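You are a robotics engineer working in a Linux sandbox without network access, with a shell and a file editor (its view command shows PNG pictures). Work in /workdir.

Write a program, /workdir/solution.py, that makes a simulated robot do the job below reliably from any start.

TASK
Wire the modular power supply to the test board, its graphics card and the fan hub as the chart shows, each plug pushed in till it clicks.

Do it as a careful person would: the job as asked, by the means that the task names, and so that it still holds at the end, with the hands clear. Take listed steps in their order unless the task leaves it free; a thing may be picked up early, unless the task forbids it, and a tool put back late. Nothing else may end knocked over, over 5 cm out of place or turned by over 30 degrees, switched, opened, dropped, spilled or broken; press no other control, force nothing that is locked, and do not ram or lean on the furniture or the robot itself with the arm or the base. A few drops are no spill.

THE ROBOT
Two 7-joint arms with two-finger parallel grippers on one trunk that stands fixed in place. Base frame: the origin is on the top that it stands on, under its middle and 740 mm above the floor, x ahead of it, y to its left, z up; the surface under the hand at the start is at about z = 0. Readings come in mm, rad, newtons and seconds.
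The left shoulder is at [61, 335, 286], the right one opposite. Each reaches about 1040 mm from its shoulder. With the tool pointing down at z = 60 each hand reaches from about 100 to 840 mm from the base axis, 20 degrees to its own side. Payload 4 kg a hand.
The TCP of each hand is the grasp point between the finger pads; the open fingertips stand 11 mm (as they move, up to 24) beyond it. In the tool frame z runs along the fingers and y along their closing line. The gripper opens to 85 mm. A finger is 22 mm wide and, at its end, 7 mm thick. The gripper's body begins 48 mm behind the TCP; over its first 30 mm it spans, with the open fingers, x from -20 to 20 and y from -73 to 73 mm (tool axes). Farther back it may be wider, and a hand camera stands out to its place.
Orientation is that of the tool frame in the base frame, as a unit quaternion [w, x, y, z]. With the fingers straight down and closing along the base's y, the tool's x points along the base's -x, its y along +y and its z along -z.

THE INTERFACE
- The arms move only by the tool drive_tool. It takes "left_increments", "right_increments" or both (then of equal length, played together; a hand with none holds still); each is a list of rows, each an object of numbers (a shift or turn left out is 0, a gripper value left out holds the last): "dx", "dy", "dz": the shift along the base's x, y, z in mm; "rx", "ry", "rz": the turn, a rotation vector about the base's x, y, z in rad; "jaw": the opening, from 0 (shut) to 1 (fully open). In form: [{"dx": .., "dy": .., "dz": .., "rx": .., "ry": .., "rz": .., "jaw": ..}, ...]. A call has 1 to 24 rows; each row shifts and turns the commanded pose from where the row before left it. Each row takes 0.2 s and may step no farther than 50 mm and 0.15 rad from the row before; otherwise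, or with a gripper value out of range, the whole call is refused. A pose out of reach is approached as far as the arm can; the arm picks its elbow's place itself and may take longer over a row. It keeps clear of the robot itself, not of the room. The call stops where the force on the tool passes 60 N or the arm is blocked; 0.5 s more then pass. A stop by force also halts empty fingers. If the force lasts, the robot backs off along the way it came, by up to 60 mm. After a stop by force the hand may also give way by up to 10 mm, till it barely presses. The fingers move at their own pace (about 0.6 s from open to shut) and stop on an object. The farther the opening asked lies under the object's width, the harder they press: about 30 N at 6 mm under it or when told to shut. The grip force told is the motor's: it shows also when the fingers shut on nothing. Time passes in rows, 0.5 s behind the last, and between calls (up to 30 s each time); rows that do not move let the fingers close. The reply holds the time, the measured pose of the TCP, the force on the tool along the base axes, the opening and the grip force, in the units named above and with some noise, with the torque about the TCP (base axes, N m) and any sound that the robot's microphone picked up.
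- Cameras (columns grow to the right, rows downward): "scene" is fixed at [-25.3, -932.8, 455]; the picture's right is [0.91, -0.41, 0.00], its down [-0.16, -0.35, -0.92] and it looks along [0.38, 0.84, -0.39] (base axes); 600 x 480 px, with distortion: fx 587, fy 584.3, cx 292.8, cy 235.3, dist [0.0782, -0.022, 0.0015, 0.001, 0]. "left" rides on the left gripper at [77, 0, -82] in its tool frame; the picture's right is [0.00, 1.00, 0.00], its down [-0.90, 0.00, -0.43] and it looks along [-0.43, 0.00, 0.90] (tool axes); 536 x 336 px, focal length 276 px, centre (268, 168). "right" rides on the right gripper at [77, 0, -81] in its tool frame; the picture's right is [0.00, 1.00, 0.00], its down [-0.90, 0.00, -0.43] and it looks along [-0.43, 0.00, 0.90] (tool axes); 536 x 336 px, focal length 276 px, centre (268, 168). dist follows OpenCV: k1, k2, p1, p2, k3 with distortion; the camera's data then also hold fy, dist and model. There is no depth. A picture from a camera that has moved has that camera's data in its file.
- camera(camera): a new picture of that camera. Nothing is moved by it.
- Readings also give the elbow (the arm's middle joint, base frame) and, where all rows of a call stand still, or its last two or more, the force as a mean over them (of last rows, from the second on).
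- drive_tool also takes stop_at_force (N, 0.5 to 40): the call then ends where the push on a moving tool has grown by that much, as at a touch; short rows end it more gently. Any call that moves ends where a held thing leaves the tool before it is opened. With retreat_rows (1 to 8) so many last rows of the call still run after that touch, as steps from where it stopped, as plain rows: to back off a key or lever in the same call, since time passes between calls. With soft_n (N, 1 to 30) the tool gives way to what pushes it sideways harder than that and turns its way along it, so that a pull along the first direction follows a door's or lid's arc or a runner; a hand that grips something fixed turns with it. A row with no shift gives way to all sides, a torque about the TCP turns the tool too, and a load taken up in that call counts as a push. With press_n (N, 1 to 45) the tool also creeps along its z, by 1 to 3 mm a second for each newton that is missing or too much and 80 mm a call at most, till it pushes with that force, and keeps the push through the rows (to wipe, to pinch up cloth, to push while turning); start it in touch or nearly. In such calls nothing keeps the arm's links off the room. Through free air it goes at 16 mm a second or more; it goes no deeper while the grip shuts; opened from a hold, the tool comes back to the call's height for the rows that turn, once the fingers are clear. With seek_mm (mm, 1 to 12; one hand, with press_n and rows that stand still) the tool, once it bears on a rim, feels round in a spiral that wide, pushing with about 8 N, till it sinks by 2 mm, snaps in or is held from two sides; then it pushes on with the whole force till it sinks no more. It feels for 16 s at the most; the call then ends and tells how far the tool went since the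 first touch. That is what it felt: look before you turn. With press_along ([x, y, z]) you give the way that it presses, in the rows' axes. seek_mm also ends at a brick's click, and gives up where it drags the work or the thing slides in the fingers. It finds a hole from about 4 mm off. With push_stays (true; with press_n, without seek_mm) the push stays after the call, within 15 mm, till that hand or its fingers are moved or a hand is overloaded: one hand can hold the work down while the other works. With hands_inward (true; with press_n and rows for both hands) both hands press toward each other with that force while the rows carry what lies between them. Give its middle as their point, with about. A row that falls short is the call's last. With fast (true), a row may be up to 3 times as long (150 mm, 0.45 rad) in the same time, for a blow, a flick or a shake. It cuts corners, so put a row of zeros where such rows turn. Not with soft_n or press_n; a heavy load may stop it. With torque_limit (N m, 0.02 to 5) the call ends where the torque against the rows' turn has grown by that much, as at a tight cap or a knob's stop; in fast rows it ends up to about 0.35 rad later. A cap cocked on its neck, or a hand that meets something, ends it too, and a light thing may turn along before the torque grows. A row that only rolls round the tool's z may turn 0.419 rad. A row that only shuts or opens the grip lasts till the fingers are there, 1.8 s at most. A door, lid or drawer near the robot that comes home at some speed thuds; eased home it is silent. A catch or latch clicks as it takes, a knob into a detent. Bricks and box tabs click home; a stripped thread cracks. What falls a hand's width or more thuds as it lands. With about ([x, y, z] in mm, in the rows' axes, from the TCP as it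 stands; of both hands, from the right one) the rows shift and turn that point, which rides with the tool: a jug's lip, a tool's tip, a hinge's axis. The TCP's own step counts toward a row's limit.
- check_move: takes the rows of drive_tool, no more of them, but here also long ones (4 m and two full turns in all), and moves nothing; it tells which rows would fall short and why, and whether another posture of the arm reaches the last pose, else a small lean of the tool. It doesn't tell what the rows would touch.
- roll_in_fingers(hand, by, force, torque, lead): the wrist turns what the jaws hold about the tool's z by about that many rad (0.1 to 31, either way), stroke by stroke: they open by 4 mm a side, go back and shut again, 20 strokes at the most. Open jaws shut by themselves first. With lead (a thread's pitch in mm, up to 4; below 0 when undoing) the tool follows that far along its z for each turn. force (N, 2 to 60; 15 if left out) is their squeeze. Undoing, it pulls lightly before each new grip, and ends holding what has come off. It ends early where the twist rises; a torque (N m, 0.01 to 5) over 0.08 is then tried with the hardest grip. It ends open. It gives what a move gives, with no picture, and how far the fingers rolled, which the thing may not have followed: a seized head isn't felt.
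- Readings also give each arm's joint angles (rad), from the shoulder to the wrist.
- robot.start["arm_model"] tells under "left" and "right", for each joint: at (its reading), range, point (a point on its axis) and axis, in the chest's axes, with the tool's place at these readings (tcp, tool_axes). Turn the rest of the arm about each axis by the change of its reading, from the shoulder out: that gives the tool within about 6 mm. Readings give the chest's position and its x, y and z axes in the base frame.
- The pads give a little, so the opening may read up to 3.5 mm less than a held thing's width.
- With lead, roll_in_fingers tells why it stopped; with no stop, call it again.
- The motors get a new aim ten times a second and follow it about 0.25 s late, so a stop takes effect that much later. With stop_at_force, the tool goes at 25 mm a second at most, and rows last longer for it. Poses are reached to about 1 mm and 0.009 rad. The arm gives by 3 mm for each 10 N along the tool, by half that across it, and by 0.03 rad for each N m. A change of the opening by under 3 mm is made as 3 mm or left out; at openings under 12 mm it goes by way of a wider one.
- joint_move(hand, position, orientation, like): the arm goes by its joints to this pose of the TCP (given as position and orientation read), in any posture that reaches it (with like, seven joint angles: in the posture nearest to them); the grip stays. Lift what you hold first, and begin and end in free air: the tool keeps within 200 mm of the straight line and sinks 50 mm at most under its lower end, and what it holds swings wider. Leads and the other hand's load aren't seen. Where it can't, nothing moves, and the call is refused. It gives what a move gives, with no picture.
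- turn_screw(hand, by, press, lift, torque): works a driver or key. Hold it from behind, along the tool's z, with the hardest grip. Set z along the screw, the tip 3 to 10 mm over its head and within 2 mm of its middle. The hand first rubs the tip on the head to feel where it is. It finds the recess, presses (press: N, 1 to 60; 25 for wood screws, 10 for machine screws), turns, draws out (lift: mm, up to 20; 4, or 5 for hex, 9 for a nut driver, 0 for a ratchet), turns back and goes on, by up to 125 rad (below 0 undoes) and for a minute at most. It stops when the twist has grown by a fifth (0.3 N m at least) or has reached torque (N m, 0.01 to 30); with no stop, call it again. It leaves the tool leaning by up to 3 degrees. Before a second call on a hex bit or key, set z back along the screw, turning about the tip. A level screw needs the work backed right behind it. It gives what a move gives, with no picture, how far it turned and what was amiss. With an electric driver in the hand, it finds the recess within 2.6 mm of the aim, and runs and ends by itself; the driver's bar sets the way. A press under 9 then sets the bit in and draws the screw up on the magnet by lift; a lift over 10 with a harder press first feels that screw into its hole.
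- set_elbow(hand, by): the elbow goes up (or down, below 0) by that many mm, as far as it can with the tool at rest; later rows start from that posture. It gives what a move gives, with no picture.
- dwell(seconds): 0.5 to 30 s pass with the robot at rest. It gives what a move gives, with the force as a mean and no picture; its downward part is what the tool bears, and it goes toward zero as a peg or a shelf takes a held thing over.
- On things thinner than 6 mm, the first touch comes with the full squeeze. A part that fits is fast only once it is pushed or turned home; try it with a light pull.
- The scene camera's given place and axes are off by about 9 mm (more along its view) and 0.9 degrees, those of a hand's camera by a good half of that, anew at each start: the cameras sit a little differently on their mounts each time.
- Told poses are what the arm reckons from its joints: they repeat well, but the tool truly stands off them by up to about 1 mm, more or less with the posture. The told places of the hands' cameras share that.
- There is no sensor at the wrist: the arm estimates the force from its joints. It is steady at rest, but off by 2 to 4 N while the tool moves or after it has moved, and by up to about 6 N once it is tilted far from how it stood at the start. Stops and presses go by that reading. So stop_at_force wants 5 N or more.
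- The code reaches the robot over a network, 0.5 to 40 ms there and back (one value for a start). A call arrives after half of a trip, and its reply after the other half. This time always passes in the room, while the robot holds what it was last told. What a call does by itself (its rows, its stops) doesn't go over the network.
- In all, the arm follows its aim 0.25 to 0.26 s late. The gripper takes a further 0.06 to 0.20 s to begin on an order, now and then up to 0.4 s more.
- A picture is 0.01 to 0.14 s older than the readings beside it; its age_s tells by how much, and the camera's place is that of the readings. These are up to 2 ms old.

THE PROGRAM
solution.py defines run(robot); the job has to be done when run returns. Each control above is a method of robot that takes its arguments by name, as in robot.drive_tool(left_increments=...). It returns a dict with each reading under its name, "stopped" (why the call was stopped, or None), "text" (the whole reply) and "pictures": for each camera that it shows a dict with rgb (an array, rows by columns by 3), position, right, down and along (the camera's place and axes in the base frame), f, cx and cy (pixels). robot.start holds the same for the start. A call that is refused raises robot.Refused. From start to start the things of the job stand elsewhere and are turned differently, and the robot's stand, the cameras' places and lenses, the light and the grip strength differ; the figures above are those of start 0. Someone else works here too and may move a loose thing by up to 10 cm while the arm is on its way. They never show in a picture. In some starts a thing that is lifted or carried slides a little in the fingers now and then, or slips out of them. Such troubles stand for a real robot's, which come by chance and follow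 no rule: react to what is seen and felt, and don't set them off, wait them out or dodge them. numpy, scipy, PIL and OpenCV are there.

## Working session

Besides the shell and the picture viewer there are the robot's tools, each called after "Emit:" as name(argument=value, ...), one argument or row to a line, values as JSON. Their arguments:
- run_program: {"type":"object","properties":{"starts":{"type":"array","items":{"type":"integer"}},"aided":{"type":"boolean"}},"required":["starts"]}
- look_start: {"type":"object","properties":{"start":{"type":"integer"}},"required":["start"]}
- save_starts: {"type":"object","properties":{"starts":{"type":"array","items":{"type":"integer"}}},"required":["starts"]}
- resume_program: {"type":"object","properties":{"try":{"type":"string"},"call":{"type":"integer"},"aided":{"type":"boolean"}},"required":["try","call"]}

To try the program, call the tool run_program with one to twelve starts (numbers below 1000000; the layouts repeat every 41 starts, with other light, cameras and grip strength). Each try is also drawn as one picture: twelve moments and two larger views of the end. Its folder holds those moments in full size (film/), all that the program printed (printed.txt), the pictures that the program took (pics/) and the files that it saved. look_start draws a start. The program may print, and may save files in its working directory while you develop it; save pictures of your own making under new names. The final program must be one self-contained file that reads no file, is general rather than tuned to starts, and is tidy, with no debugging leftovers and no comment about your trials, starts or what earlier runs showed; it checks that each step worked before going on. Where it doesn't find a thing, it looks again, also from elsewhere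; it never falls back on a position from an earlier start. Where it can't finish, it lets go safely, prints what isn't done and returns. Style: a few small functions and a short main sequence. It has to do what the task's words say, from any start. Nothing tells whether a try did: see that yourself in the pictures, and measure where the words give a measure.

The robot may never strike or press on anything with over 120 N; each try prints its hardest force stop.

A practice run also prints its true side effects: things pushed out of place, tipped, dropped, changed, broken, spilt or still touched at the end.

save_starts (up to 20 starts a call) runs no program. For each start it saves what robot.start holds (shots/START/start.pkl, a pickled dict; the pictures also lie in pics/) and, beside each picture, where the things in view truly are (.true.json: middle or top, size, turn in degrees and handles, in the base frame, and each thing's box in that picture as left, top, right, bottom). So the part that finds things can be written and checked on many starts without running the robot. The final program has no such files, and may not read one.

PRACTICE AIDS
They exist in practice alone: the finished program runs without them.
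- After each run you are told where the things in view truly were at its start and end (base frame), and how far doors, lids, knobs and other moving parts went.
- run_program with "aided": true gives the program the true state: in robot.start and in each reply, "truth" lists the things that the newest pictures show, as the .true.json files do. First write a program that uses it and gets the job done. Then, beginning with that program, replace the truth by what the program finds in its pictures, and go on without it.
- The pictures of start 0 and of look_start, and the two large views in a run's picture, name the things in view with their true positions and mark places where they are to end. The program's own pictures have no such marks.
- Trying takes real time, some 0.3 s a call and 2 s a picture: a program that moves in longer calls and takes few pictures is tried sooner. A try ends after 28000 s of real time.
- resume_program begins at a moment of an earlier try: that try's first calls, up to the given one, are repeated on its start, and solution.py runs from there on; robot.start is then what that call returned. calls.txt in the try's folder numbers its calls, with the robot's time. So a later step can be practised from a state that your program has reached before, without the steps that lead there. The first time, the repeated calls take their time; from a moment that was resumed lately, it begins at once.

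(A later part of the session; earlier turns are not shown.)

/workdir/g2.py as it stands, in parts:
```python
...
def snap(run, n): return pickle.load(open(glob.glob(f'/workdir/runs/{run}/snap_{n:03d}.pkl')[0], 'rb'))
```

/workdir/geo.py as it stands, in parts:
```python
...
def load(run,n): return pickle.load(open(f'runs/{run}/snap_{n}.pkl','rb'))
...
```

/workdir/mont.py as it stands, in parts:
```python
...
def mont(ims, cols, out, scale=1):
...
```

```bash
cd /workdir && cat e_survey.py dbg.py g2.py geo.py && cat motion.py | head -150 && ls runs shots/0 old
```

```text
class Cell:
    def __init__(self, robot):
        self.robot, self.last = robot, robot.start
        self.left, self.right = Arm(self, 'left'), Arm(self, 'right')
    def call(self, what, **arguments):
        self.last = getattr(self.robot, what)(**arguments)
        return self.last
    def clearance(self, points):
        x, y, z = np.moveaxis(points, -1, 0)
        mast = np.stack([40 - 0.35 * (np.clip(z, 100, 700) - 100), 0 * y, np.minimum(z, 700)], -1)
        return np.minimum.reduce([z - 120, 620 - x, 440 - y + 0.5 * np.clip(500 - z, 0, None), np.maximum(z - 270, 340 + 0.55 * z - x), norm(points - mast, axis=-1) - 45])

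def run(robot):
    c = Cell(robot); L, R = c.left, c.right
    print(L.forward(L.joints)[0][0].round(2), L.tool.round(2))
    def down(x, y, z, yaw, tilt=0): return pose([x, y, z], turn('ZY', yaw, 180 + tilt))
    for a, views in ((R, [(290, -250, 330, 0), (320, -250, 320, -70), (350, -250, 320, -150)]), (L, [(290, 170, 330, 0), (320, 170, 320, 70), (350, 170, 320, 150)])):
        for v in views:
            try:
                a.reach(down(*v)); robot.camera(camera=a.name)
            except Trouble as e: print(e, v)
        for w in (50, 20):
            a.jaws(w); robot.camera(camera=a.name)

import pickle, time, traceback
class Logger:
    """development wrapper: logs each call, saves pictures with readings and truth"""
    def __init__(self, robot):
        self.r, self.start, self.Refused, self.last, self.n, self.k = robot, robot.start, robot.Refused, robot.start, 0, 0
        self.truth = robot.start.get('truth')
    def __getattr__(self, name):
        def f(**kw):
            self.k += 1
            try:
                r = getattr(self.r, name)(**kw)
            except self.r.Refused as e:
                print('    REFUSED', name, str(e)[:300]); raise
            if name == 'camera':
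                pickle.dump(dict(cam=kw['camera'], pic=r['pictures'][kw['camera']], reading={k: v for k, v in self.last.items() if k not in ('pictures', 'arm_model')}, truth=r.get('truth')), open(f'snap_{self.n:03d}.pkl', 'wb'))
                self.truth = r.get('truth')
                print(f'    #{self.k} snap {self.n} {kw["camera"]}'); self.n += 1
                return r
            self.last = r
            h = kw.get('hand') or ('left' if 'left_increments' in kw else 'right')
            opts = {k: (np.round(v, 2).tolist() if k == 'press_along' else v) for k, v in kw.items() if k not in ('hand', 'position', 'orientation', 'like') and not k.endswith('increments')}
            extra = {k: v for k, v in r.items() if not k.startswith(('left', 'right', 'chest', 'stopped', 'hardest')) and k not in ('t', 'text', 'pictures', 'truth')}
            if name == 'joint_move':
                print(f'    #{self.k} jm', h[0], r['t'], r[h + '_position'], 'e', round(float(norm(np.subtract(r[h + '_position'], kw['position']))), 1), 'q', np.round(r[h + '_joint angles'], 1).tolist(), 'dq', round(float(np.abs(np.subtract(r[h + '_joint angles'], kw['like'])).max()), 2), 'F', r[h + '_contact_force'], 'w', r[h + '_width'], (r['stopped'] or '')[:200], extra or '')
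            else:
                print(f'    #{self.k} dr', h[0], r['t'], r[h + '_position'], 'F', r[h + '_contact_force'], 'T', r[h + '_ft_torque'], 'w', r[h + '_width'], r[h + '_gripper_force'], opts or '', (r['stopped'] or '')[:110], extra or '')
            return r
        return f

_run = run
def run(robot):
    global LOG
    import sys
    out = sys.stdout
    sys.stdout = open('log.txt', 'w', buffering=1)
    LOG = Logger(robot)
    try:
        _run(LOG)
    except Exception:
        print(traceback.format_exc())
    sys.stdout.close(); sys.stdout = out
    print('\n'.join(l[:110] for l in open('log.txt').read().split('\n') if l and not l.startswith(' '))[-420:])
import pickle, glob, numpy as np, cv2
from mont import mont
def snap(run, n): return pickle.load(open(glob.glob(f'/workdir/runs/{run}/snap_{n:03d}.pkl')[0], 'rb'))
import numpy as np, pickle, cv2
from PIL import Image
def load(run,n): return pickle.load(open(f'runs/{run}/snap_{n}.pkl','rb'))
def ray(pic,u,v):
    d=np.array(pic['right'])*(u-pic['cx'])/pic['f']+np.array(pic['down'])*(v-pic['cy'])/pic['f']+np.array(pic['along'])
    return np.array(pic['position']),d/np.linalg.norm(d)
def onz(pic,u,v,z):
    o,d=ray(pic,u,v); return o+d*(z-o[2])/d[2]
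def tri(obs):
    A=np.zeros((3,3));b=np.zeros(3)
    for pic,u,v in obs:
        o,d=ray(pic,u,v);M=np.eye(3)-np.outer(d,d);A+=M;b+=M@o
    return np.linalg.solve(A,b)
def proj(pic,P):
    q=np.atleast_2d(P)-pic['position'];z=q@pic['along']
    return np.stack([pic['cx']+pic['f']*(q@pic['right'])/z,pic['cy']+pic['f']*(q@pic['down'])/z],-1)
def crop(pic,P,half=40,s=6,gain=1.0):
    u,v=proj(pic,P)[0]
    M=np.array([[s,0,(half-u)*s],[0,s,(half-v)*s]],float)
    im=cv2.warpAffine(pic['rgb'],M,(2*half*s,2*half*s),flags=cv2.INTER_CUBIC)
    if gain!=1: im=(255*(im/255.)**gain).astype(np.uint8)
    return im
from scipy.spatial.transform import Rotation as Rot
def corrected(pic,x):
    C=np.stack([pic[k] for k in ['right','down','along']],1)
    q=dict(pic);q['position']=pic['position']+C@x[:3];C=C@Rot.from_rotvec(x[3:6]/100).as_matrix()
    q['right'],q['down'],q['along']=C.T
    return q
def ortho(pic,O,ex,ey,hw,hh,s=10,gain=0.7,grid=5):
    X,Y=np.meshgrid((np.arange(2*hw*s)+.5)/s-hw,(np.arange(2*hh*s)+.5)/s-hh)
    P=np.array(O,float)+X[...,None]*np.array(ex)+Y[...,None]*np.array(ey)
    uv=proj(pic,P.reshape(-1,3)).reshape(*X.shape,2).astype(np.float32)
    im=cv2.remap(pic['rgb'],uv[...,0],uv[...,1],cv2.INTER_CUBIC)
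    im=(255*(im/255.)**gain).astype(np.uint8)
    if grid:
        for x in range(-(hw//grid)*grid,hw+1,grid):
            for y in range(-(hh//grid)*grid,hh+1,grid):
                cv2.circle(im,(int((x+hw)*s),int((y+hh)*s)),2 if (x or y) else 4,(255,0,255),-1)
    return im
import numpy as np, cv2, pickle
from scipy.spatial.transform import Rotation as Rot


def turn(axes, *degrees):
    return Rot.from_euler(axes, degrees if len(axes) > 1 else degrees[0], degrees=True).as_matrix()


def pose(place=(0, 0, 0), axes=np.eye(3)):
    T = np.eye(4)
    T[:3, :3], T[:3, 3] = axes, place
    return T


def apply(T, points):
    return np.asarray(points, float) @ T[:3, :3].T + T[:3, 3]


def unit(v):
    return v / np.linalg.norm(v, axis=-1, keepdims=True)


inv = np.linalg.inv
LIMITS = np.array([[-3.05, 3.05], [-2.19, 2.19], [-3.05, 3.05], [0.04, 2.53], [-3.05, 3.05], [-2.04, 2.04], [-3.05, 3.05]])
UPPER, FORE, HAND = 421.0, 314.5, 309.5
HAND_BALLS = np.array([[0, 0, -70, 25], [0, 45, -55, 22], [0, -45, -55, 22], [0, 0, -110, 40], [0, 0, -160, 46],
                       [0, 0, -230, 46], [0, 0, -310, 55], [83, 0, -94, 20], [55, 25, -160, 22], [55, -25, -160, 22]], float)
BLOCKS = np.array([[[443, -215, 0], [583, -67, 92]], [[280, -5, 0], [315, 190, 112]], [[230, -30, 0], [490, 178, 50]]], float)


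class Arm:
    def __init__(self, cell, name):
        self.cell, self.name = cell, name
        self.side = 1 if name == 'left' else -1
        self.shoulder = np.array([60., 330 * self.side, 286])
        self.aim = None

    def read(self, what):
        return np.array(self.cell.last[f'{self.name}_{what}'], float)

    @property
    def tool(self):
        return pose(self.read('position'), Rot.from_quat(np.roll(self.read('orientation'), -1)).as_matrix())

    def balls(self, T, elbows):
        wrist = apply(T, [0, 0, -HAND])
        links = [self.shoulder + (elbows - self.shoulder) * k for k in (0.3, 0.55, 0.8, 1)]
        links += [elbows + (wrist - elbows) * k for k in (0.3, 0.65)]
        hand = np.broadcast_to(apply(T, HAND_BALLS[:, :3]), (len(elbows), len(HAND_BALLS), 3))
        return np.concatenate([np.stack(links, 1), hand], 1), np.r_[55, 55, 60, 70, 50, 45, HAND_BALLS[:, 3]]

    def postures(self, T):
        wrist = apply(T, [0, 0, -HAND])
        span = np.linalg.norm(wrist - self.shoulder)
        way = (wrist - self.shoulder) / span
        near = np.clip((UPPER ** 2 - FORE ** 2 + span ** 2) / (2 * span), 0, UPPER - 1)
        up = unit(np.array([0, 0, 1.]) - way * way[2])
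        swing = np.radians(np.arange(-84, 85, 6))[:, None]
        elbows = self.shoulder + near * way + np.sqrt(UPPER ** 2 - near ** 2) * (np.cos(swing) * up + np.sin(swing) * np.cross(way, up))
        upper, fore = unit(elbows - self.shoulder), unit(wrist - elbows)
        hinge = unit(np.cross(upper, fore))
        first = Rot.from_matrix(np.stack([np.cross(hinge, upper), hinge, upper], -1)).as_euler('ZYZ')
        last = Rot.from_matrix(np.stack([np.cross(hinge, fore), hinge, fore], 1) @ T[:3, :3] @ np.diag([-1, -1, 1])).as_euler('ZYZ')
        bend = np.arccos(np.clip((upper * fore).sum(1), -1, 1))
        q = np.vstack([np.c_[first * [1, s, 1] + (s < 0) * np.array([np.pi, 0, np.pi]), bend, last * [1, w, 1] + (w < 0) * np.array([np.pi, 0, np.pi])]
                       for s in (1, -1) for w in (1, -1)])
        q = (q * [-self.side, 1, self.side, 1, self.side, 1, self.side] + np.pi) % (2 * np.pi) - np.pi
        return q, np.tile(elbows, (4, 1)), span

    def costs(self, T, other=None):
        q, elbows, span = self.postures(T)
        room = np.minimum(q - LIMITS[:, 0], LIMITS[:, 1] - q)
        cost = (np.clip(1 - room / 0.3, 0, None) ** 2 * 4 + (room < 0.06) * 100).sum(1) + (span > 722) * 100 + (707 - elbows[:, 2]) / 400
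        points, radii = self.balls(T, elbows)
        gaps = self.cell.clearance(points) - radii
        others, sizes = other if other is not None else self.cell.other(self).body()
        gaps = np.minimum(gaps, (np.linalg.norm(points[:, :, None] - others, axis=-1) - sizes).min(2) - radii)
        want = np.where(radii > 44, 60, 20)
        return q, cost + (np.clip(1 - gaps / want, 0, None) ** 2 * 6 + (gaps < 0) * 100).sum(1), elbows

    def body(self):
        points, radii = self.balls(self.tool, self.read('elbow')[None])
        return points[0], radii

    def plan(self, path, q0=None, other=None):
        last = (self.read('joint angles') if q0 is None else q0)[None]
        total, trail = np.zeros(1), []
        for T in path:
            q, cost, _ = self.costs(T, other)
            jump = np.abs(q[:, None] - last[None])
            through = total[None] + 0.3 * (jump ** 2).sum(2) + 100 * (jump.max(2) > 1.3)
            trail.append((q, through.argmin(1)))
            total, last = through.min(1) + cost, q
        k, chosen = total.argmin(), []
        for q, back in reversed(trail):
            chosen.insert(0, q[k])
            k = back[k]
        return total.min(), chosen

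    def travel(self, *goals):
        path = between(self.tool, *goals)
        cost, joints = self.plan(path)
        print('travel', self.name, len(path), round(cost, 1), goals[-1][:3, 3].round(0), joints[-1].round(2))
        for T, q in zip(path, joints):
            self.cell.last = self.cell.robot.joint_move(hand=self.name, position=T[:3, 3].tolist(), like=q.tolist(),
                                                        orientation=np.roll(Rot.from_matrix(T[:3, :3]).as_quat(), 1).tolist())
            self.aim = T
            self.log('jm', q)

    def log(self, what, q=None):
        r = self.cell.last; h = self.name; T = self.tool
        print('   ', what, h, r['t'], r[h + '_position'], 'e', (T[:3, 3] - self.aim[:3, 3]).round(1), np.degrees(Rot.from_matrix(T[:3, :3] @ self.aim[:3, :3].T).as_rotvec()).round(1),
              'F', r[h + '_contact_force'], 'T', r[h + '_ft_torque'], 'w', r[h + '_width'], r[h + '_gripper_force'], '' if q is None else ('dq', np.abs(q - self.read('joint angles')).max().round(2)),
              (r['stopped'] or '')[:60], {k: v for k, v in r.items() if not k.startswith(('left', 'right', 'chest', 'stopped', 'hardest', 'the left upper')) and k not in ('t', 'text', 'pictures', 'truth')} or '')

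    def drive(self, rows, **options):
        self.cell.last = self.cell.robot.drive_tool(**{self.name + '_increments': rows}, **options)
        if self.cell.last['stopped'] or options.get('press_n'):
            self.aim = self.tool
        self.log('dr')
        return self.cell.last

    def shift(self, T, step=25., **options):
        move = np.r_[T[:3, 3] - self.aim[:3, 3], Rot.from_matrix(T[:3, :3] @ self.aim[:3, :3].T).as_rotvec()]
        n = int(np.clip(np.ceil(max(np.linalg.norm(move[:3]) / step, np.linalg.norm(move[3:]) / 0.1)), 1, 24))
        self.aim = T
        return self.drive([dict(zip(('dx', 'dy', 'dz', 'rx', 'ry', 'rz'), (move / n).tolist()))] * n, **options)

    def jaws(self, width):
        return self.drive([{'jaw': float(np.clip(width / 85, 0, 1))}])


def between(*poses):
    path = []
    for A, B in zip(poses, poses[1:]):
        move, spin = B[:3, 3] - A[:3, 3], Rot.from_matrix(B[:3, :3] @ A[:3, :3].T).as_rotvec()
        n = int(max(1, np.ceil(np.linalg.norm(move) / 140), np.ceil(np.linalg.norm(spin) / 0.6)))
        path += [pose(A[:3, 3] + move * k / n, Rot.from_rotvec(spin * k / n).as_matrix() @ A[:3, :3]) for k in range(1, n + 1)]
    return path


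class Cell:
    def __init__(self, robot):
        self.robot, self.last = robot, robot.start
        self.left, self.right = Arm(self, 'left'), Arm(self, 'right')
        self.left.aim, self.right.aim = self.left.tool, self.right.tool
        self.offset = np.zeros(3)

    def other(self, arm):
        return self.right if arm is self.left else self.left
old:
dbg.py
exp1.py
exp2.py
exp3.py
motion.py
survey1.py
survey2.py

runs:
002_start1
004_start10
005_start10
006_start10
007_start10
008_start10
009_start10
010_start10
011_start10
012_start0
012_start12
012_start14
012_start17
012_start20
012_start21
012_start25
012_start26
012_start3
012_start38
012_start5
012_start9

shots/0:
pics
start.pkl
```

View /workdir/start0/pics/000_scene.png

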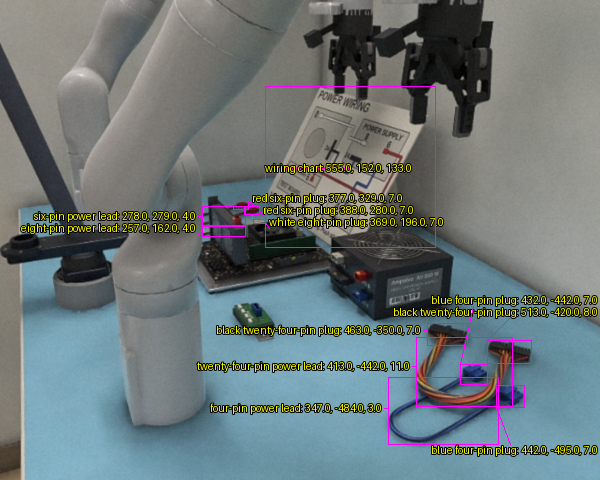

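```bash
cd /workdir && cat mont.py && sed -n 150,260p motion.py && cat old/exp2.py && ls shots/0/pics && cat shots/0/pics/000_scene.true.json | head -c 3500
```

```text
import sys, pickle, numpy as np, cv2
from PIL import Image
def mont(ims, cols, out, scale=1):
    h=max(i.shape[0] for i in ims); w=max(i.shape[1] for i in ims)
    rows=(len(ims)+cols-1)//cols
    M=np.zeros((rows*h,cols*w,3),np.uint8)
    for k,i in enumerate(ims):
        M[(k//cols)*h:(k//cols)*h+i.shape[0],(k%cols)*w:(k%cols)*w+i.shape[1]]=i
    if scale!=1: M=cv2.resize(M,None,fx=scale,fy=scale,interpolation=cv2.INTER_CUBIC)
    Image.fromarray(M).save(out)
        return self.right if arm is self.left else self.left

    def clearance(self, points):
        p = points - self.offset
        x, y, z = np.moveaxis(p, -1, 0)
        gaps = [z, 740 - x, 585 - y, np.maximum.reduce([(495 + 0.55 * z - x) * 0.876, z - 268, -45 - y])]
        gaps += [np.linalg.norm(p - np.clip(p, low, high), axis=-1) for low, high in BLOCKS]
        mast = np.stack([40 - 0.35 * (np.clip(points[..., 2], 100, 700) - 100), 0 * y, np.minimum(points[..., 2], 700)], -1)
        return np.minimum.reduce(gaps + [np.linalg.norm(points - mast, axis=-1) - 45])


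def tip(width):
    return 11 + 0.93 * (np.sqrt(57.15 ** 2 - (width / 2 - 4.8) ** 2) - 43)


def grip(a, u, theta, front, width):
    t = np.radians(theta)
    z, x = np.array([np.sin(t), 0, -np.cos(t)]), np.array([np.cos(t), 0, np.sin(t)]) * (1 if front else -1)
    return pose(np.array([a, 0, u]) - z * tip(width), np.stack([x, np.cross(z, x), z], 1))

FWD = turn('y', 180) @ turn('z', 180)
def run(robot):
    c = Cell(robot); L, R = c.left, c.right
    for a, y in ((L, 280), (R, -200)):
        yaws = [-a.side * k for k in (130, 60, 0)] if False else [a.side * k for k in (120, 60, 0)]
        best = min(([pose([400, y, 320], turn('z', s * k) @ FWD) for k in (120, 60, 0)] for s in (1, -1)), key=lambda g: a.plan(between(a.tool, *g))[0])
        a.travel(*best)
    A = lying(360, 216, -79); g1 = grip(13.5, -4, 0, True, 16)
    L.jaws(34)
    L.travel(up(A @ g1, 150), up(A @ g1, 60)); snap(c, 'left', 'pre')
    L.shift(A @ g1); L.jaws(0); truth(snap(c, 'left', 'held'), 'white')
    L.shift(up(A @ g1, 40))
    H = pose([340, 230, 130], turn('ZY', 70, 45))
    L.travel(H @ g1); truth(snap(c, 'left', 'shown'), 'white')
    g2 = grip(-1.5, 0, 90, True, 19)
    R.jaws(40)
    R.travel(pose([330, -50, 300], turn('z', 30) @ FWD), H @ pose([-90, 0, 30]) @ g2); truth(snap(c, 'right', 'far'), 'white')
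    R.travel(H @ pose([-40, 0, 15]) @ g2); snap(c, 'right', 'mid')
    R.shift(H @ pose([-15, 0, 0]) @ g2)
    R.shift(H @ g2, 5); truth(snap(c, 'right', 'at'), 'white'); snap(c, 'scene', 's1')
    R.jaws(0); L.jaws(40)
    L.shift(H @ pose([20, 0, 25]) @ g1); truth(snap(c, 'right', 'got'), 'white'); snap(c, 'left', 'got_l')
    L.travel(pose([400, 380, 250], turn('z', 0) @ FWD))
    S = pose([462.6, 116, 33], turn('y', 90))
    R.travel(up(S @ g2, 100)); truth(snap(c, 'right', 'over'), 'white'); snap(c, 'left', 'over_l'); snap(c, 'scene', 's2')
    R.travel(up(S @ g2, 30)); truth(snap(c, 'right', 'near'), 'white')
    R.shift(up(S @ g2, 13)); truth(snap(c, 'right', 'near2'), 'white')
    R.drive([{}] * 2)
    R.drive([{'dz': -1}] * 12, stop_at_force=8); truth(snap(c, 'right', 'touch'), 'white')
    r = R.drive([{}] * 10, press_n=30); print(r['text']); truth(snap(c, 'right', 'in'), 'white')
    R.jaws(34); R.shift(up(R.tool, 80)); truth(snap(c, 'right', 'after'), 'white'); snap(c, 'scene', 's3')
000_left.json
000_left.png
000_left.true.json
000_right.json
000_right.png
000_right.true.json
000_scene.json
000_scene.png
000_scene.true.json
{"time_s": 0.0, "things": [{"name": "twenty-four-pin power lead", "centre": [413.0, -442.0, 11.0], "corners": [[497.0, -433.0, 9.0], [446.0, -362.0, 6.0], [355.0, -451.0, 11.0], [386.0, -494.0, 16.0]], "top_z": 16.0, "box": [416, 337, 512, 406]}, {"name": "black twenty-four-pin plug", "centre": [463.0, -350.0, 7.0], "size": [52.0, 14.0, 37.0], "yaw": -53.0, "tilt": 90, "foot_top_z": [0.0, 14.0], "box": [427, 323, 467, 345]}, {"name": "black twenty-four-pin plug", "centre": [513.0, -420.0, 8.0], "size": [52.0, 14.0, 37.0], "yaw": -52.0, "tilt": 85, "foot_top_z": [-1.0, 16.0], "box": [487, 340, 531, 363]}, {"name": "eight-pin power lead", "centre":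 [257.0, 162.0, 4.0], "corners": [[352.0, 142.0, 5.0], [349.0, 194.0, 5.0], [175.0, 172.0, 4.0], [177.0, 141.0, 4.0]], "top_z": 5.0, "box": [202, 225, 245, 236]}, {"name": "white eight-pin plug", "centre": [369.0, 196.0, 7.0], "size": [19.0, 14.0, 37.0], "yaw": -86.0, "tilt": 90, "foot_top_z": [0.0, 14.0], "box": [253, 219, 265, 223]}, {"name": "six-pin power lead", "centre": [278.0, 279.0, 4.0], "corners": [[368.0, 275.0, 5.0], [357.0, 324.0, 5.0], [203.0, 277.0, 3.0], [210.0, 248.0, 3.0]], "top_z": 5.0, "box": [202, 206, 245, 226]}, {"name": "red six-pin plug", "centre": [377.0, 329.0, 7.0], "size": [15.0, 14.0, 37.0], "yaw": -77.0, "tilt": 90, "foot_top_z": [0.0, 14.0], "box": [233, 201, 248, 209]}, {"name": "red six-pin plug", "centre": [388.0, 280.0, 7.0], "size": [15.0, 14.0, 37.0], "yaw": -77.0, "tilt": 90, "foot_top_z": [0.0, 14.0], "box": [244, 206, 259, 214]}, {"name": "four-pin power lead", "centre": [347.0, -484.0, 3.0], "corners": [[421.0, -498.0, 5.0], [412.0, -445.0, 5.0], [287.0, -478.0, 3.0], [292.0, -509.0, 3.0]], "top_z": 5.0, "box": [388, 377, 498, 444]}, {"name": "blue four-pin plug", "centre": [432.0, -442.0, 7.0], "size": [23.0, 14.0, 37.0], "yaw": -80.0, "tilt": 90, "foot_top_z": [0.0, 14.0], "box": [460, 364, 487, 384]}, {"name": "blue four-pin plug", "centre": [442.0, -495.0, 7.0], "size": [23.0, 14.0, 37.0], "yaw": -80.0, "tilt": 90, "foot_top_z": [0.0, 14.0], "box": [496, 385, 524, 407]}, {"name": "wiring chart", "centre": [555.0, 152.0, 133.0], "size": [420.0, 193.0, 265.0], "yaw": -88.0, "tilt": 0, "foot_top_z": [0.0, 265.0], "box": [265, 86, 435, 247]}]}
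```

```bash
cd /workdir && python3 -c "
from g2 import *
ims=[snap('012_start0',n)['pic']['rgb'] for n in (0,1,2,5,6,7)]
mont(ims,3,'v/a.png')
s=snap('012_start0',0)
print(s['truth'])
print({k:v for k,v in s['pic'].items() if k!='rgb'})
"
python3 - <<'E'
import sys; sys.path.insert(0,'/workdir')
import os; os.chdir('/workdir')
from g2 import *
from geo import load
ims=[load('005_start10',n)['pic']['rgb'] for n in ('hub0','psu0','psu2','b24_0','gpu0','b8_0','k0','b0','w0')]
mont(ims,3,'v/b.png')
E
```

```text
[{'name': 'twenty-four-pin power lead', 'centre': [413.0, -442.0, 11.0], 'corners': [[497.0, -433.0, 9.0], [446.0, -362.0, 6.0], [355.0, -451.0, 11.0], [386.0, -494.0, 16.0]], 'top_z': 16.0}, {'name': 'black twenty-four-pin plug', 'centre': [463.0, -350.0, 7.0], 'size': [52.0, 14.0, 37.0], 'yaw': -53.0, 'tilt': 90, 'foot_top_z': [0.0, 14.0]}, {'name': 'black twenty-four-pin plug', 'centre': [513.0, -420.0, 8.0], 'size': [52.0, 14.0, 37.0], 'yaw': -52.0, 'tilt': 85, 'foot_top_z': [-1.0, 16.0]}, {'name': 'eight-pin power lead', 'centre': [257.0, 162.0, 4.0], 'corners': [[352.0, 142.0, 5.0], [349.0, 194.0, 5.0], [175.0, 172.0, 4.0], [177.0, 141.0, 4.0]], 'top_z': 5.0}, {'name': 'white eight-pin plug', 'centre': [369.0, 196.0, 7.0], 'size': [19.0, 14.0, 37.0], 'yaw': -86.0, 'tilt': 90, 'foot_top_z': [0.0, 14.0]}, {'name': 'white eight-pin plug', 'centre': [373.0, 144.0, 7.0], 'size': [19.0, 14.0, 37.0], 'yaw': -86.0, 'tilt': 90, 'foot_top_z': [0.0, 14.0]}, {'name': 'six-pin power lead', 'centre': [278.0, 279.0, 4.0], 'corners': [[368.0, 275.0, 5.0], [357.0, 324.0, 5.0], [203.0, 277.0, 3.0], [210.0, 248.0, 3.0]], 'top_z': 5.0}, {'name': 'red six-pin plug', 'centre': [377.0, 329.0, 7.0], 'size': [15.0, 14.0, 37.0], 'yaw': -77.0, 'tilt': 90, 'foot_top_z': [0.0, 14.0]}, {'name':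 'red six-pin plug', 'centre': [388.0, 280.0, 7.0], 'size': [15.0, 14.0, 37.0], 'yaw': -77.0, 'tilt': 90, 'foot_top_z': [0.0, 14.0]}, {'name': 'four-pin power lead', 'centre': [347.0, -484.0, 3.0], 'corners': [[421.0, -498.0, 5.0], [412.0, -445.0, 5.0], [287.0, -478.0, 3.0], [292.0, -509.0, 3.0]], 'top_z': 5.0}, {'name': 'blue four-pin plug', 'centre': [432.0, -442.0, 7.0], 'size': [23.0, 14.0, 37.0], 'yaw': -80.0, 'tilt': 90, 'foot_top_z': [0.0, 14.0]}, {'name': 'blue four-pin plug', 'centre': [442.0, -495.0, 7.0], 'size': [23.0, 14.0, 37.0], 'yaw': -80.0, 'tilt': 90, 'foot_top_z': [0.0, 14.0]}, {'name': 'wiring chart', 'centre': [555.0, 152.0, 133.0], 'size': [420.0, 193.0, 265.0], 'yaw': -88.0, 'tilt': 0, 'foot_top_z': [0.0, 265.0]}]
{'position': array([ 213.5, -250.8,  411.8]), 'right': array([-0.0024,  1.    ,  0.001 ]), 'down': array([0.9017, 0.0017, 0.4324]), 'along': array([ 0.4324,  0.002 , -0.9017]), 'f': 276.3, 'cx': 268.0, 'cy': 168.0, 'age_s': 0.047}
```

View /workdir/v/a.png

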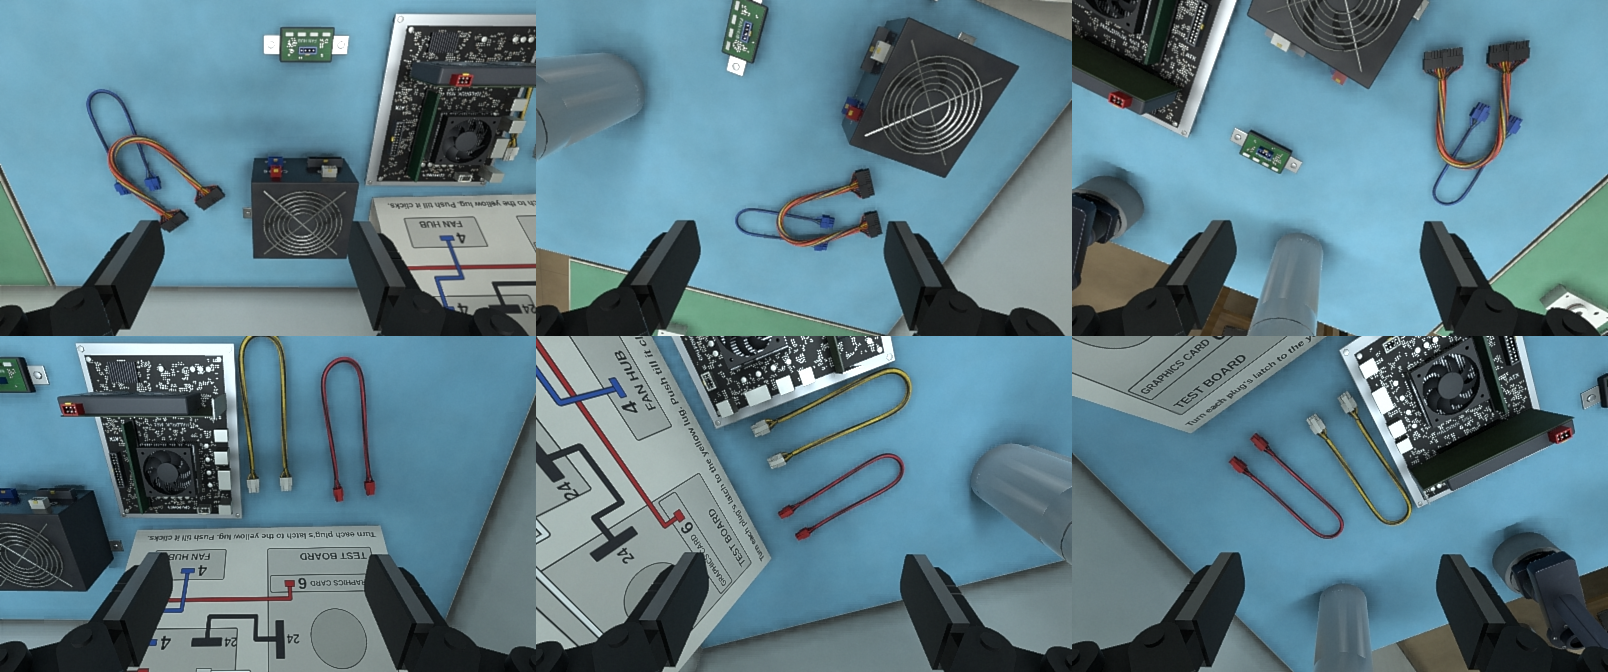

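View /workdir/v/b.png

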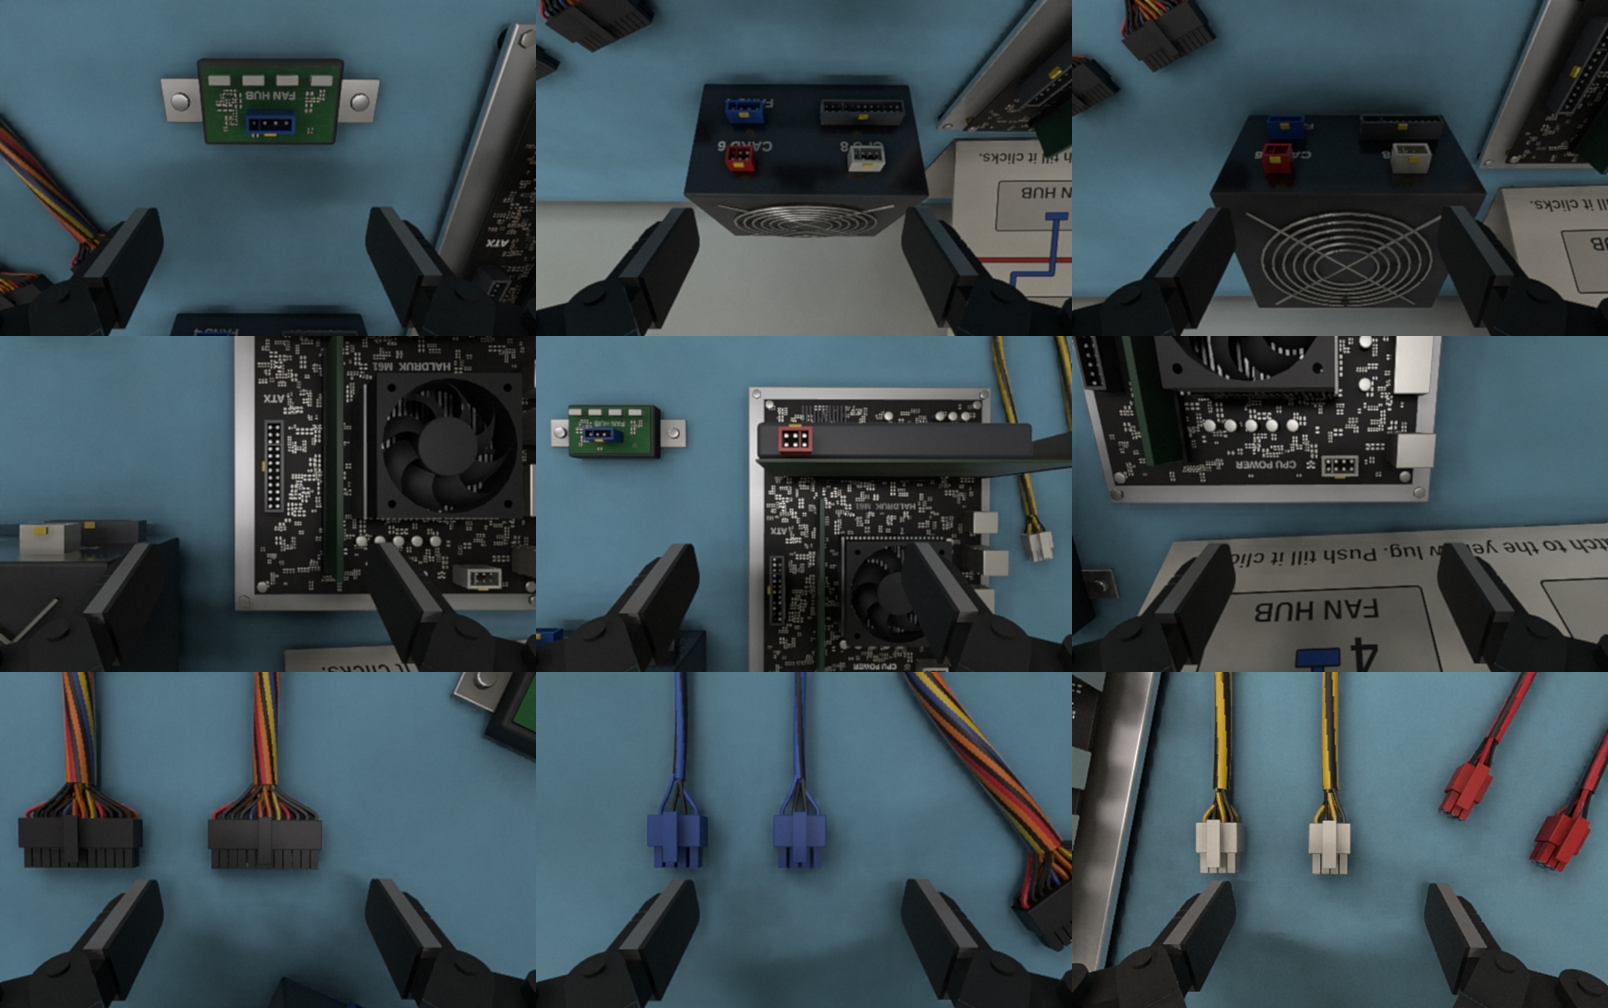

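```bash
cd /workdir && python3 - <<'E'
from g2 import *
from geo import *
ims=[]
for n in (2,3,4):
    s=snap('012_start0',n); print(s['reading']['right_width'])
    im=s['pic']['rgb'][186:336,60:330]
    im=(255*(im/255.)**0.6).astype(np.uint8)
    ims.append(cv2.resize(im,None,fx=3,fy=3,interpolation=cv2.INTER_CUBIC))
s=load('005_start10','b0'); im=s['pic']['rgb'][186:336,0:270]
im=(255*(im/255.)**0.6).astype(np.uint8)
ims.append(cv2.resize(im,None,fx=3,fy=3,interpolation=cv2.INTER_CUBIC))
mont(ims,2,'v/a.png')
print(np.load('cal10r.npy'))
E
cat cal1.py
```

```text
85.3
50.4
20.4
[-0.02516084  6.47029871  2.88199954 -0.29713924  0.94610306 -0.38762069]
from geo import *
from base import quat_R
import glob, time
from scipy.optimize import least_squares
from scipy.spatial.transform import Rotation as Rot
R='005_start10'
names=['hub0','hub1','hub2','hub3','psu0','psu2','psu3','b24_0','b24_1','b24_2','gpu0','gpu1','gpu2','b8_0','b8_1','b8_2']
S=[load(R,n) for n in names]
sift=cv2.SIFT_create(3000,contrastThreshold=0.02)
F=[]
for s in S:
    g=cv2.cvtColor(s['pic']['rgb'],cv2.COLOR_RGB2GRAY)
    m=np.zeros_like(g);m[:205]=255;m[:,175:360]=255
    k,d=sift.detectAndCompute(g,m)
    F.append((np.array([x.pt for x in k]),d))
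pairs=[]
for i in range(len(S)):
    for j in range(i):
        ms=cv2.BFMatcher().knnMatch(F[i][1],F[j][1],k=2)
        good=[a for a,b in ms if a.distance<0.75*b.distance]
        for a in good: pairs.append((i,j,*F[i][0][a.queryIdx],*F[j][0][a.trainIdx]))
A=np.array(pairs);I=A[:,0].astype(int);J=A[:,1].astype(int)
Cs=np.array([np.stack([s['pic'][k] for k in ['right','down','along']],1) for s in S]);Ps=np.array([s['pic']['position'] for s in S])
def res(x,sel=slice(None),full=False):
    dR=Rot.from_rotvec(x[3:6]/100).as_matrix();C=Cs@dR;P=Ps+Cs@x[:3]
    f=276.3*(1+x[6]/100) if len(x)>6 else 276.3
    def rays(ix,uv):
        d=np.einsum('nij,nj->ni',C[ix],np.c_[(uv-[268,168])/f,np.ones(len(uv))]);return d/np.linalg.norm(d,axis=1)[:,None]
    a=rays(I[sel],A[sel,2:4]);b=rays(J[sel],A[sel,4:6]);t=P[J[sel]]-P[I[sel]]
    n=np.cross(a,b);nn=np.linalg.norm(n,axis=1)
    gap=(t*n).sum(1)/nn
    da=(np.cross(t,b)*n).sum(1)/nn**2
    if full: return gap,P[I[sel]]+a*da[:,None],nn
    return gap
gap,X,nn=res(np.zeros(6),full=True)
sel=(abs(gap)<12)&(X[:,2]>-15)&(X[:,2]<200)&(nn>0.15)
print(len(A),sel.sum())
for n in (6,7):
    x=np.zeros(n)
    for fs in (3,1,0.3):
        o=least_squares(res,x,args=(sel,),loss='cauchy',f_scale=fs);x=o.x
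    print(x.round(2),np.median(abs(res(x,sel))),np.median(abs(gap[sel])))
    if n==6: np.save('cal10r.npy',x)
g=res(x,sel)
for i in range(len(S)):
    for j in range(i):
        m=(I[sel]==i)&(J[sel]==j)
        if m.sum()>15: print(names[i],names[j],m.sum(),np.median(g[m]).round(2),np.median(abs(g[m]-np.median(g[m]))).round(2))
```

View /workdir/v/a.png

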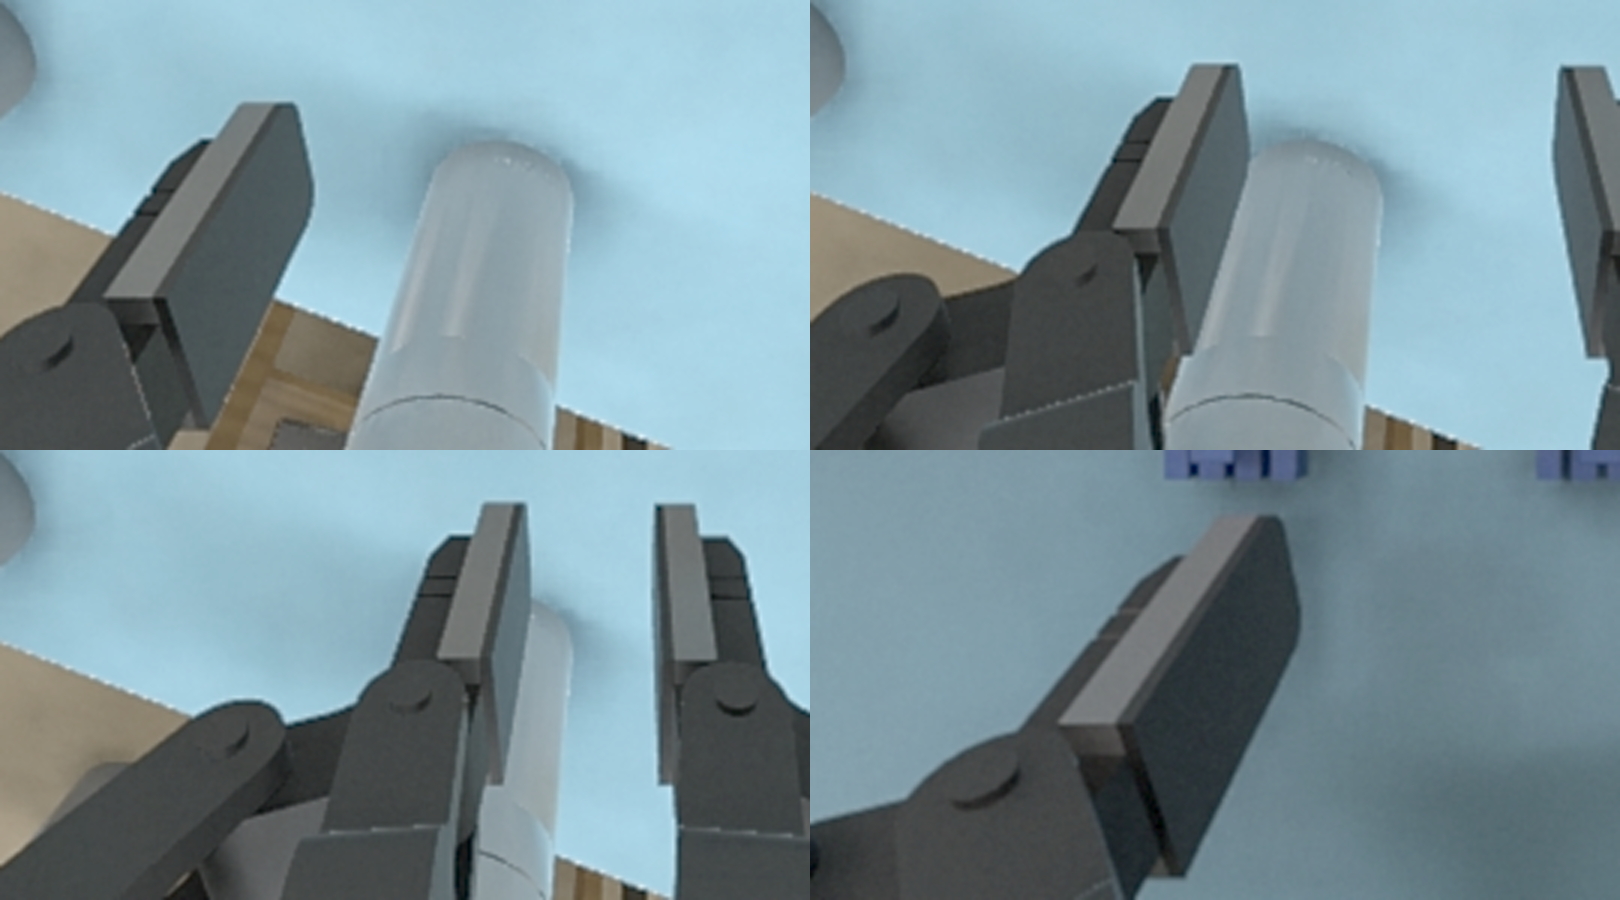

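```bash
cd /workdir && cat > t_col.py <<'E'
from g2 import *
from geo import proj
import matplotlib; matplotlib.use('Agg')
E
python3 -c "import matplotlib; print(matplotlib.__version__)"; python3 -c "import cv2, numpy, scipy; print(cv2.__version__, numpy.__version__, scipy.__version__)"
cat > t_col.py <<'E'
from g2 import *
from geo import proj
ST=[0,3,5,9,12,14,17,20,21,25,26,38]
tiles=[]
for st in ST:
    row=[]
    for n in (0,5):
        s=snap(f'012_start{st}',n); row.append(cv2.resize(s['pic']['rgb'][:260],None,fx=0.75,fy=0.75,interpolation=cv2.INTER_AREA))
    tiles+=row
mont(tiles,4,'v/a.png')
E
python3 t_col.py
```

```text
4.12.0 2.3.5 1.16.1Traceback (most recent call last):
  File "<string>", line 1, in <module>
    import matplotlib; print(matplotlib.__version__)
    ^^^^^^^^^^^^^^^^^
ModuleNotFoundError: No module named 'matplotlib'
```

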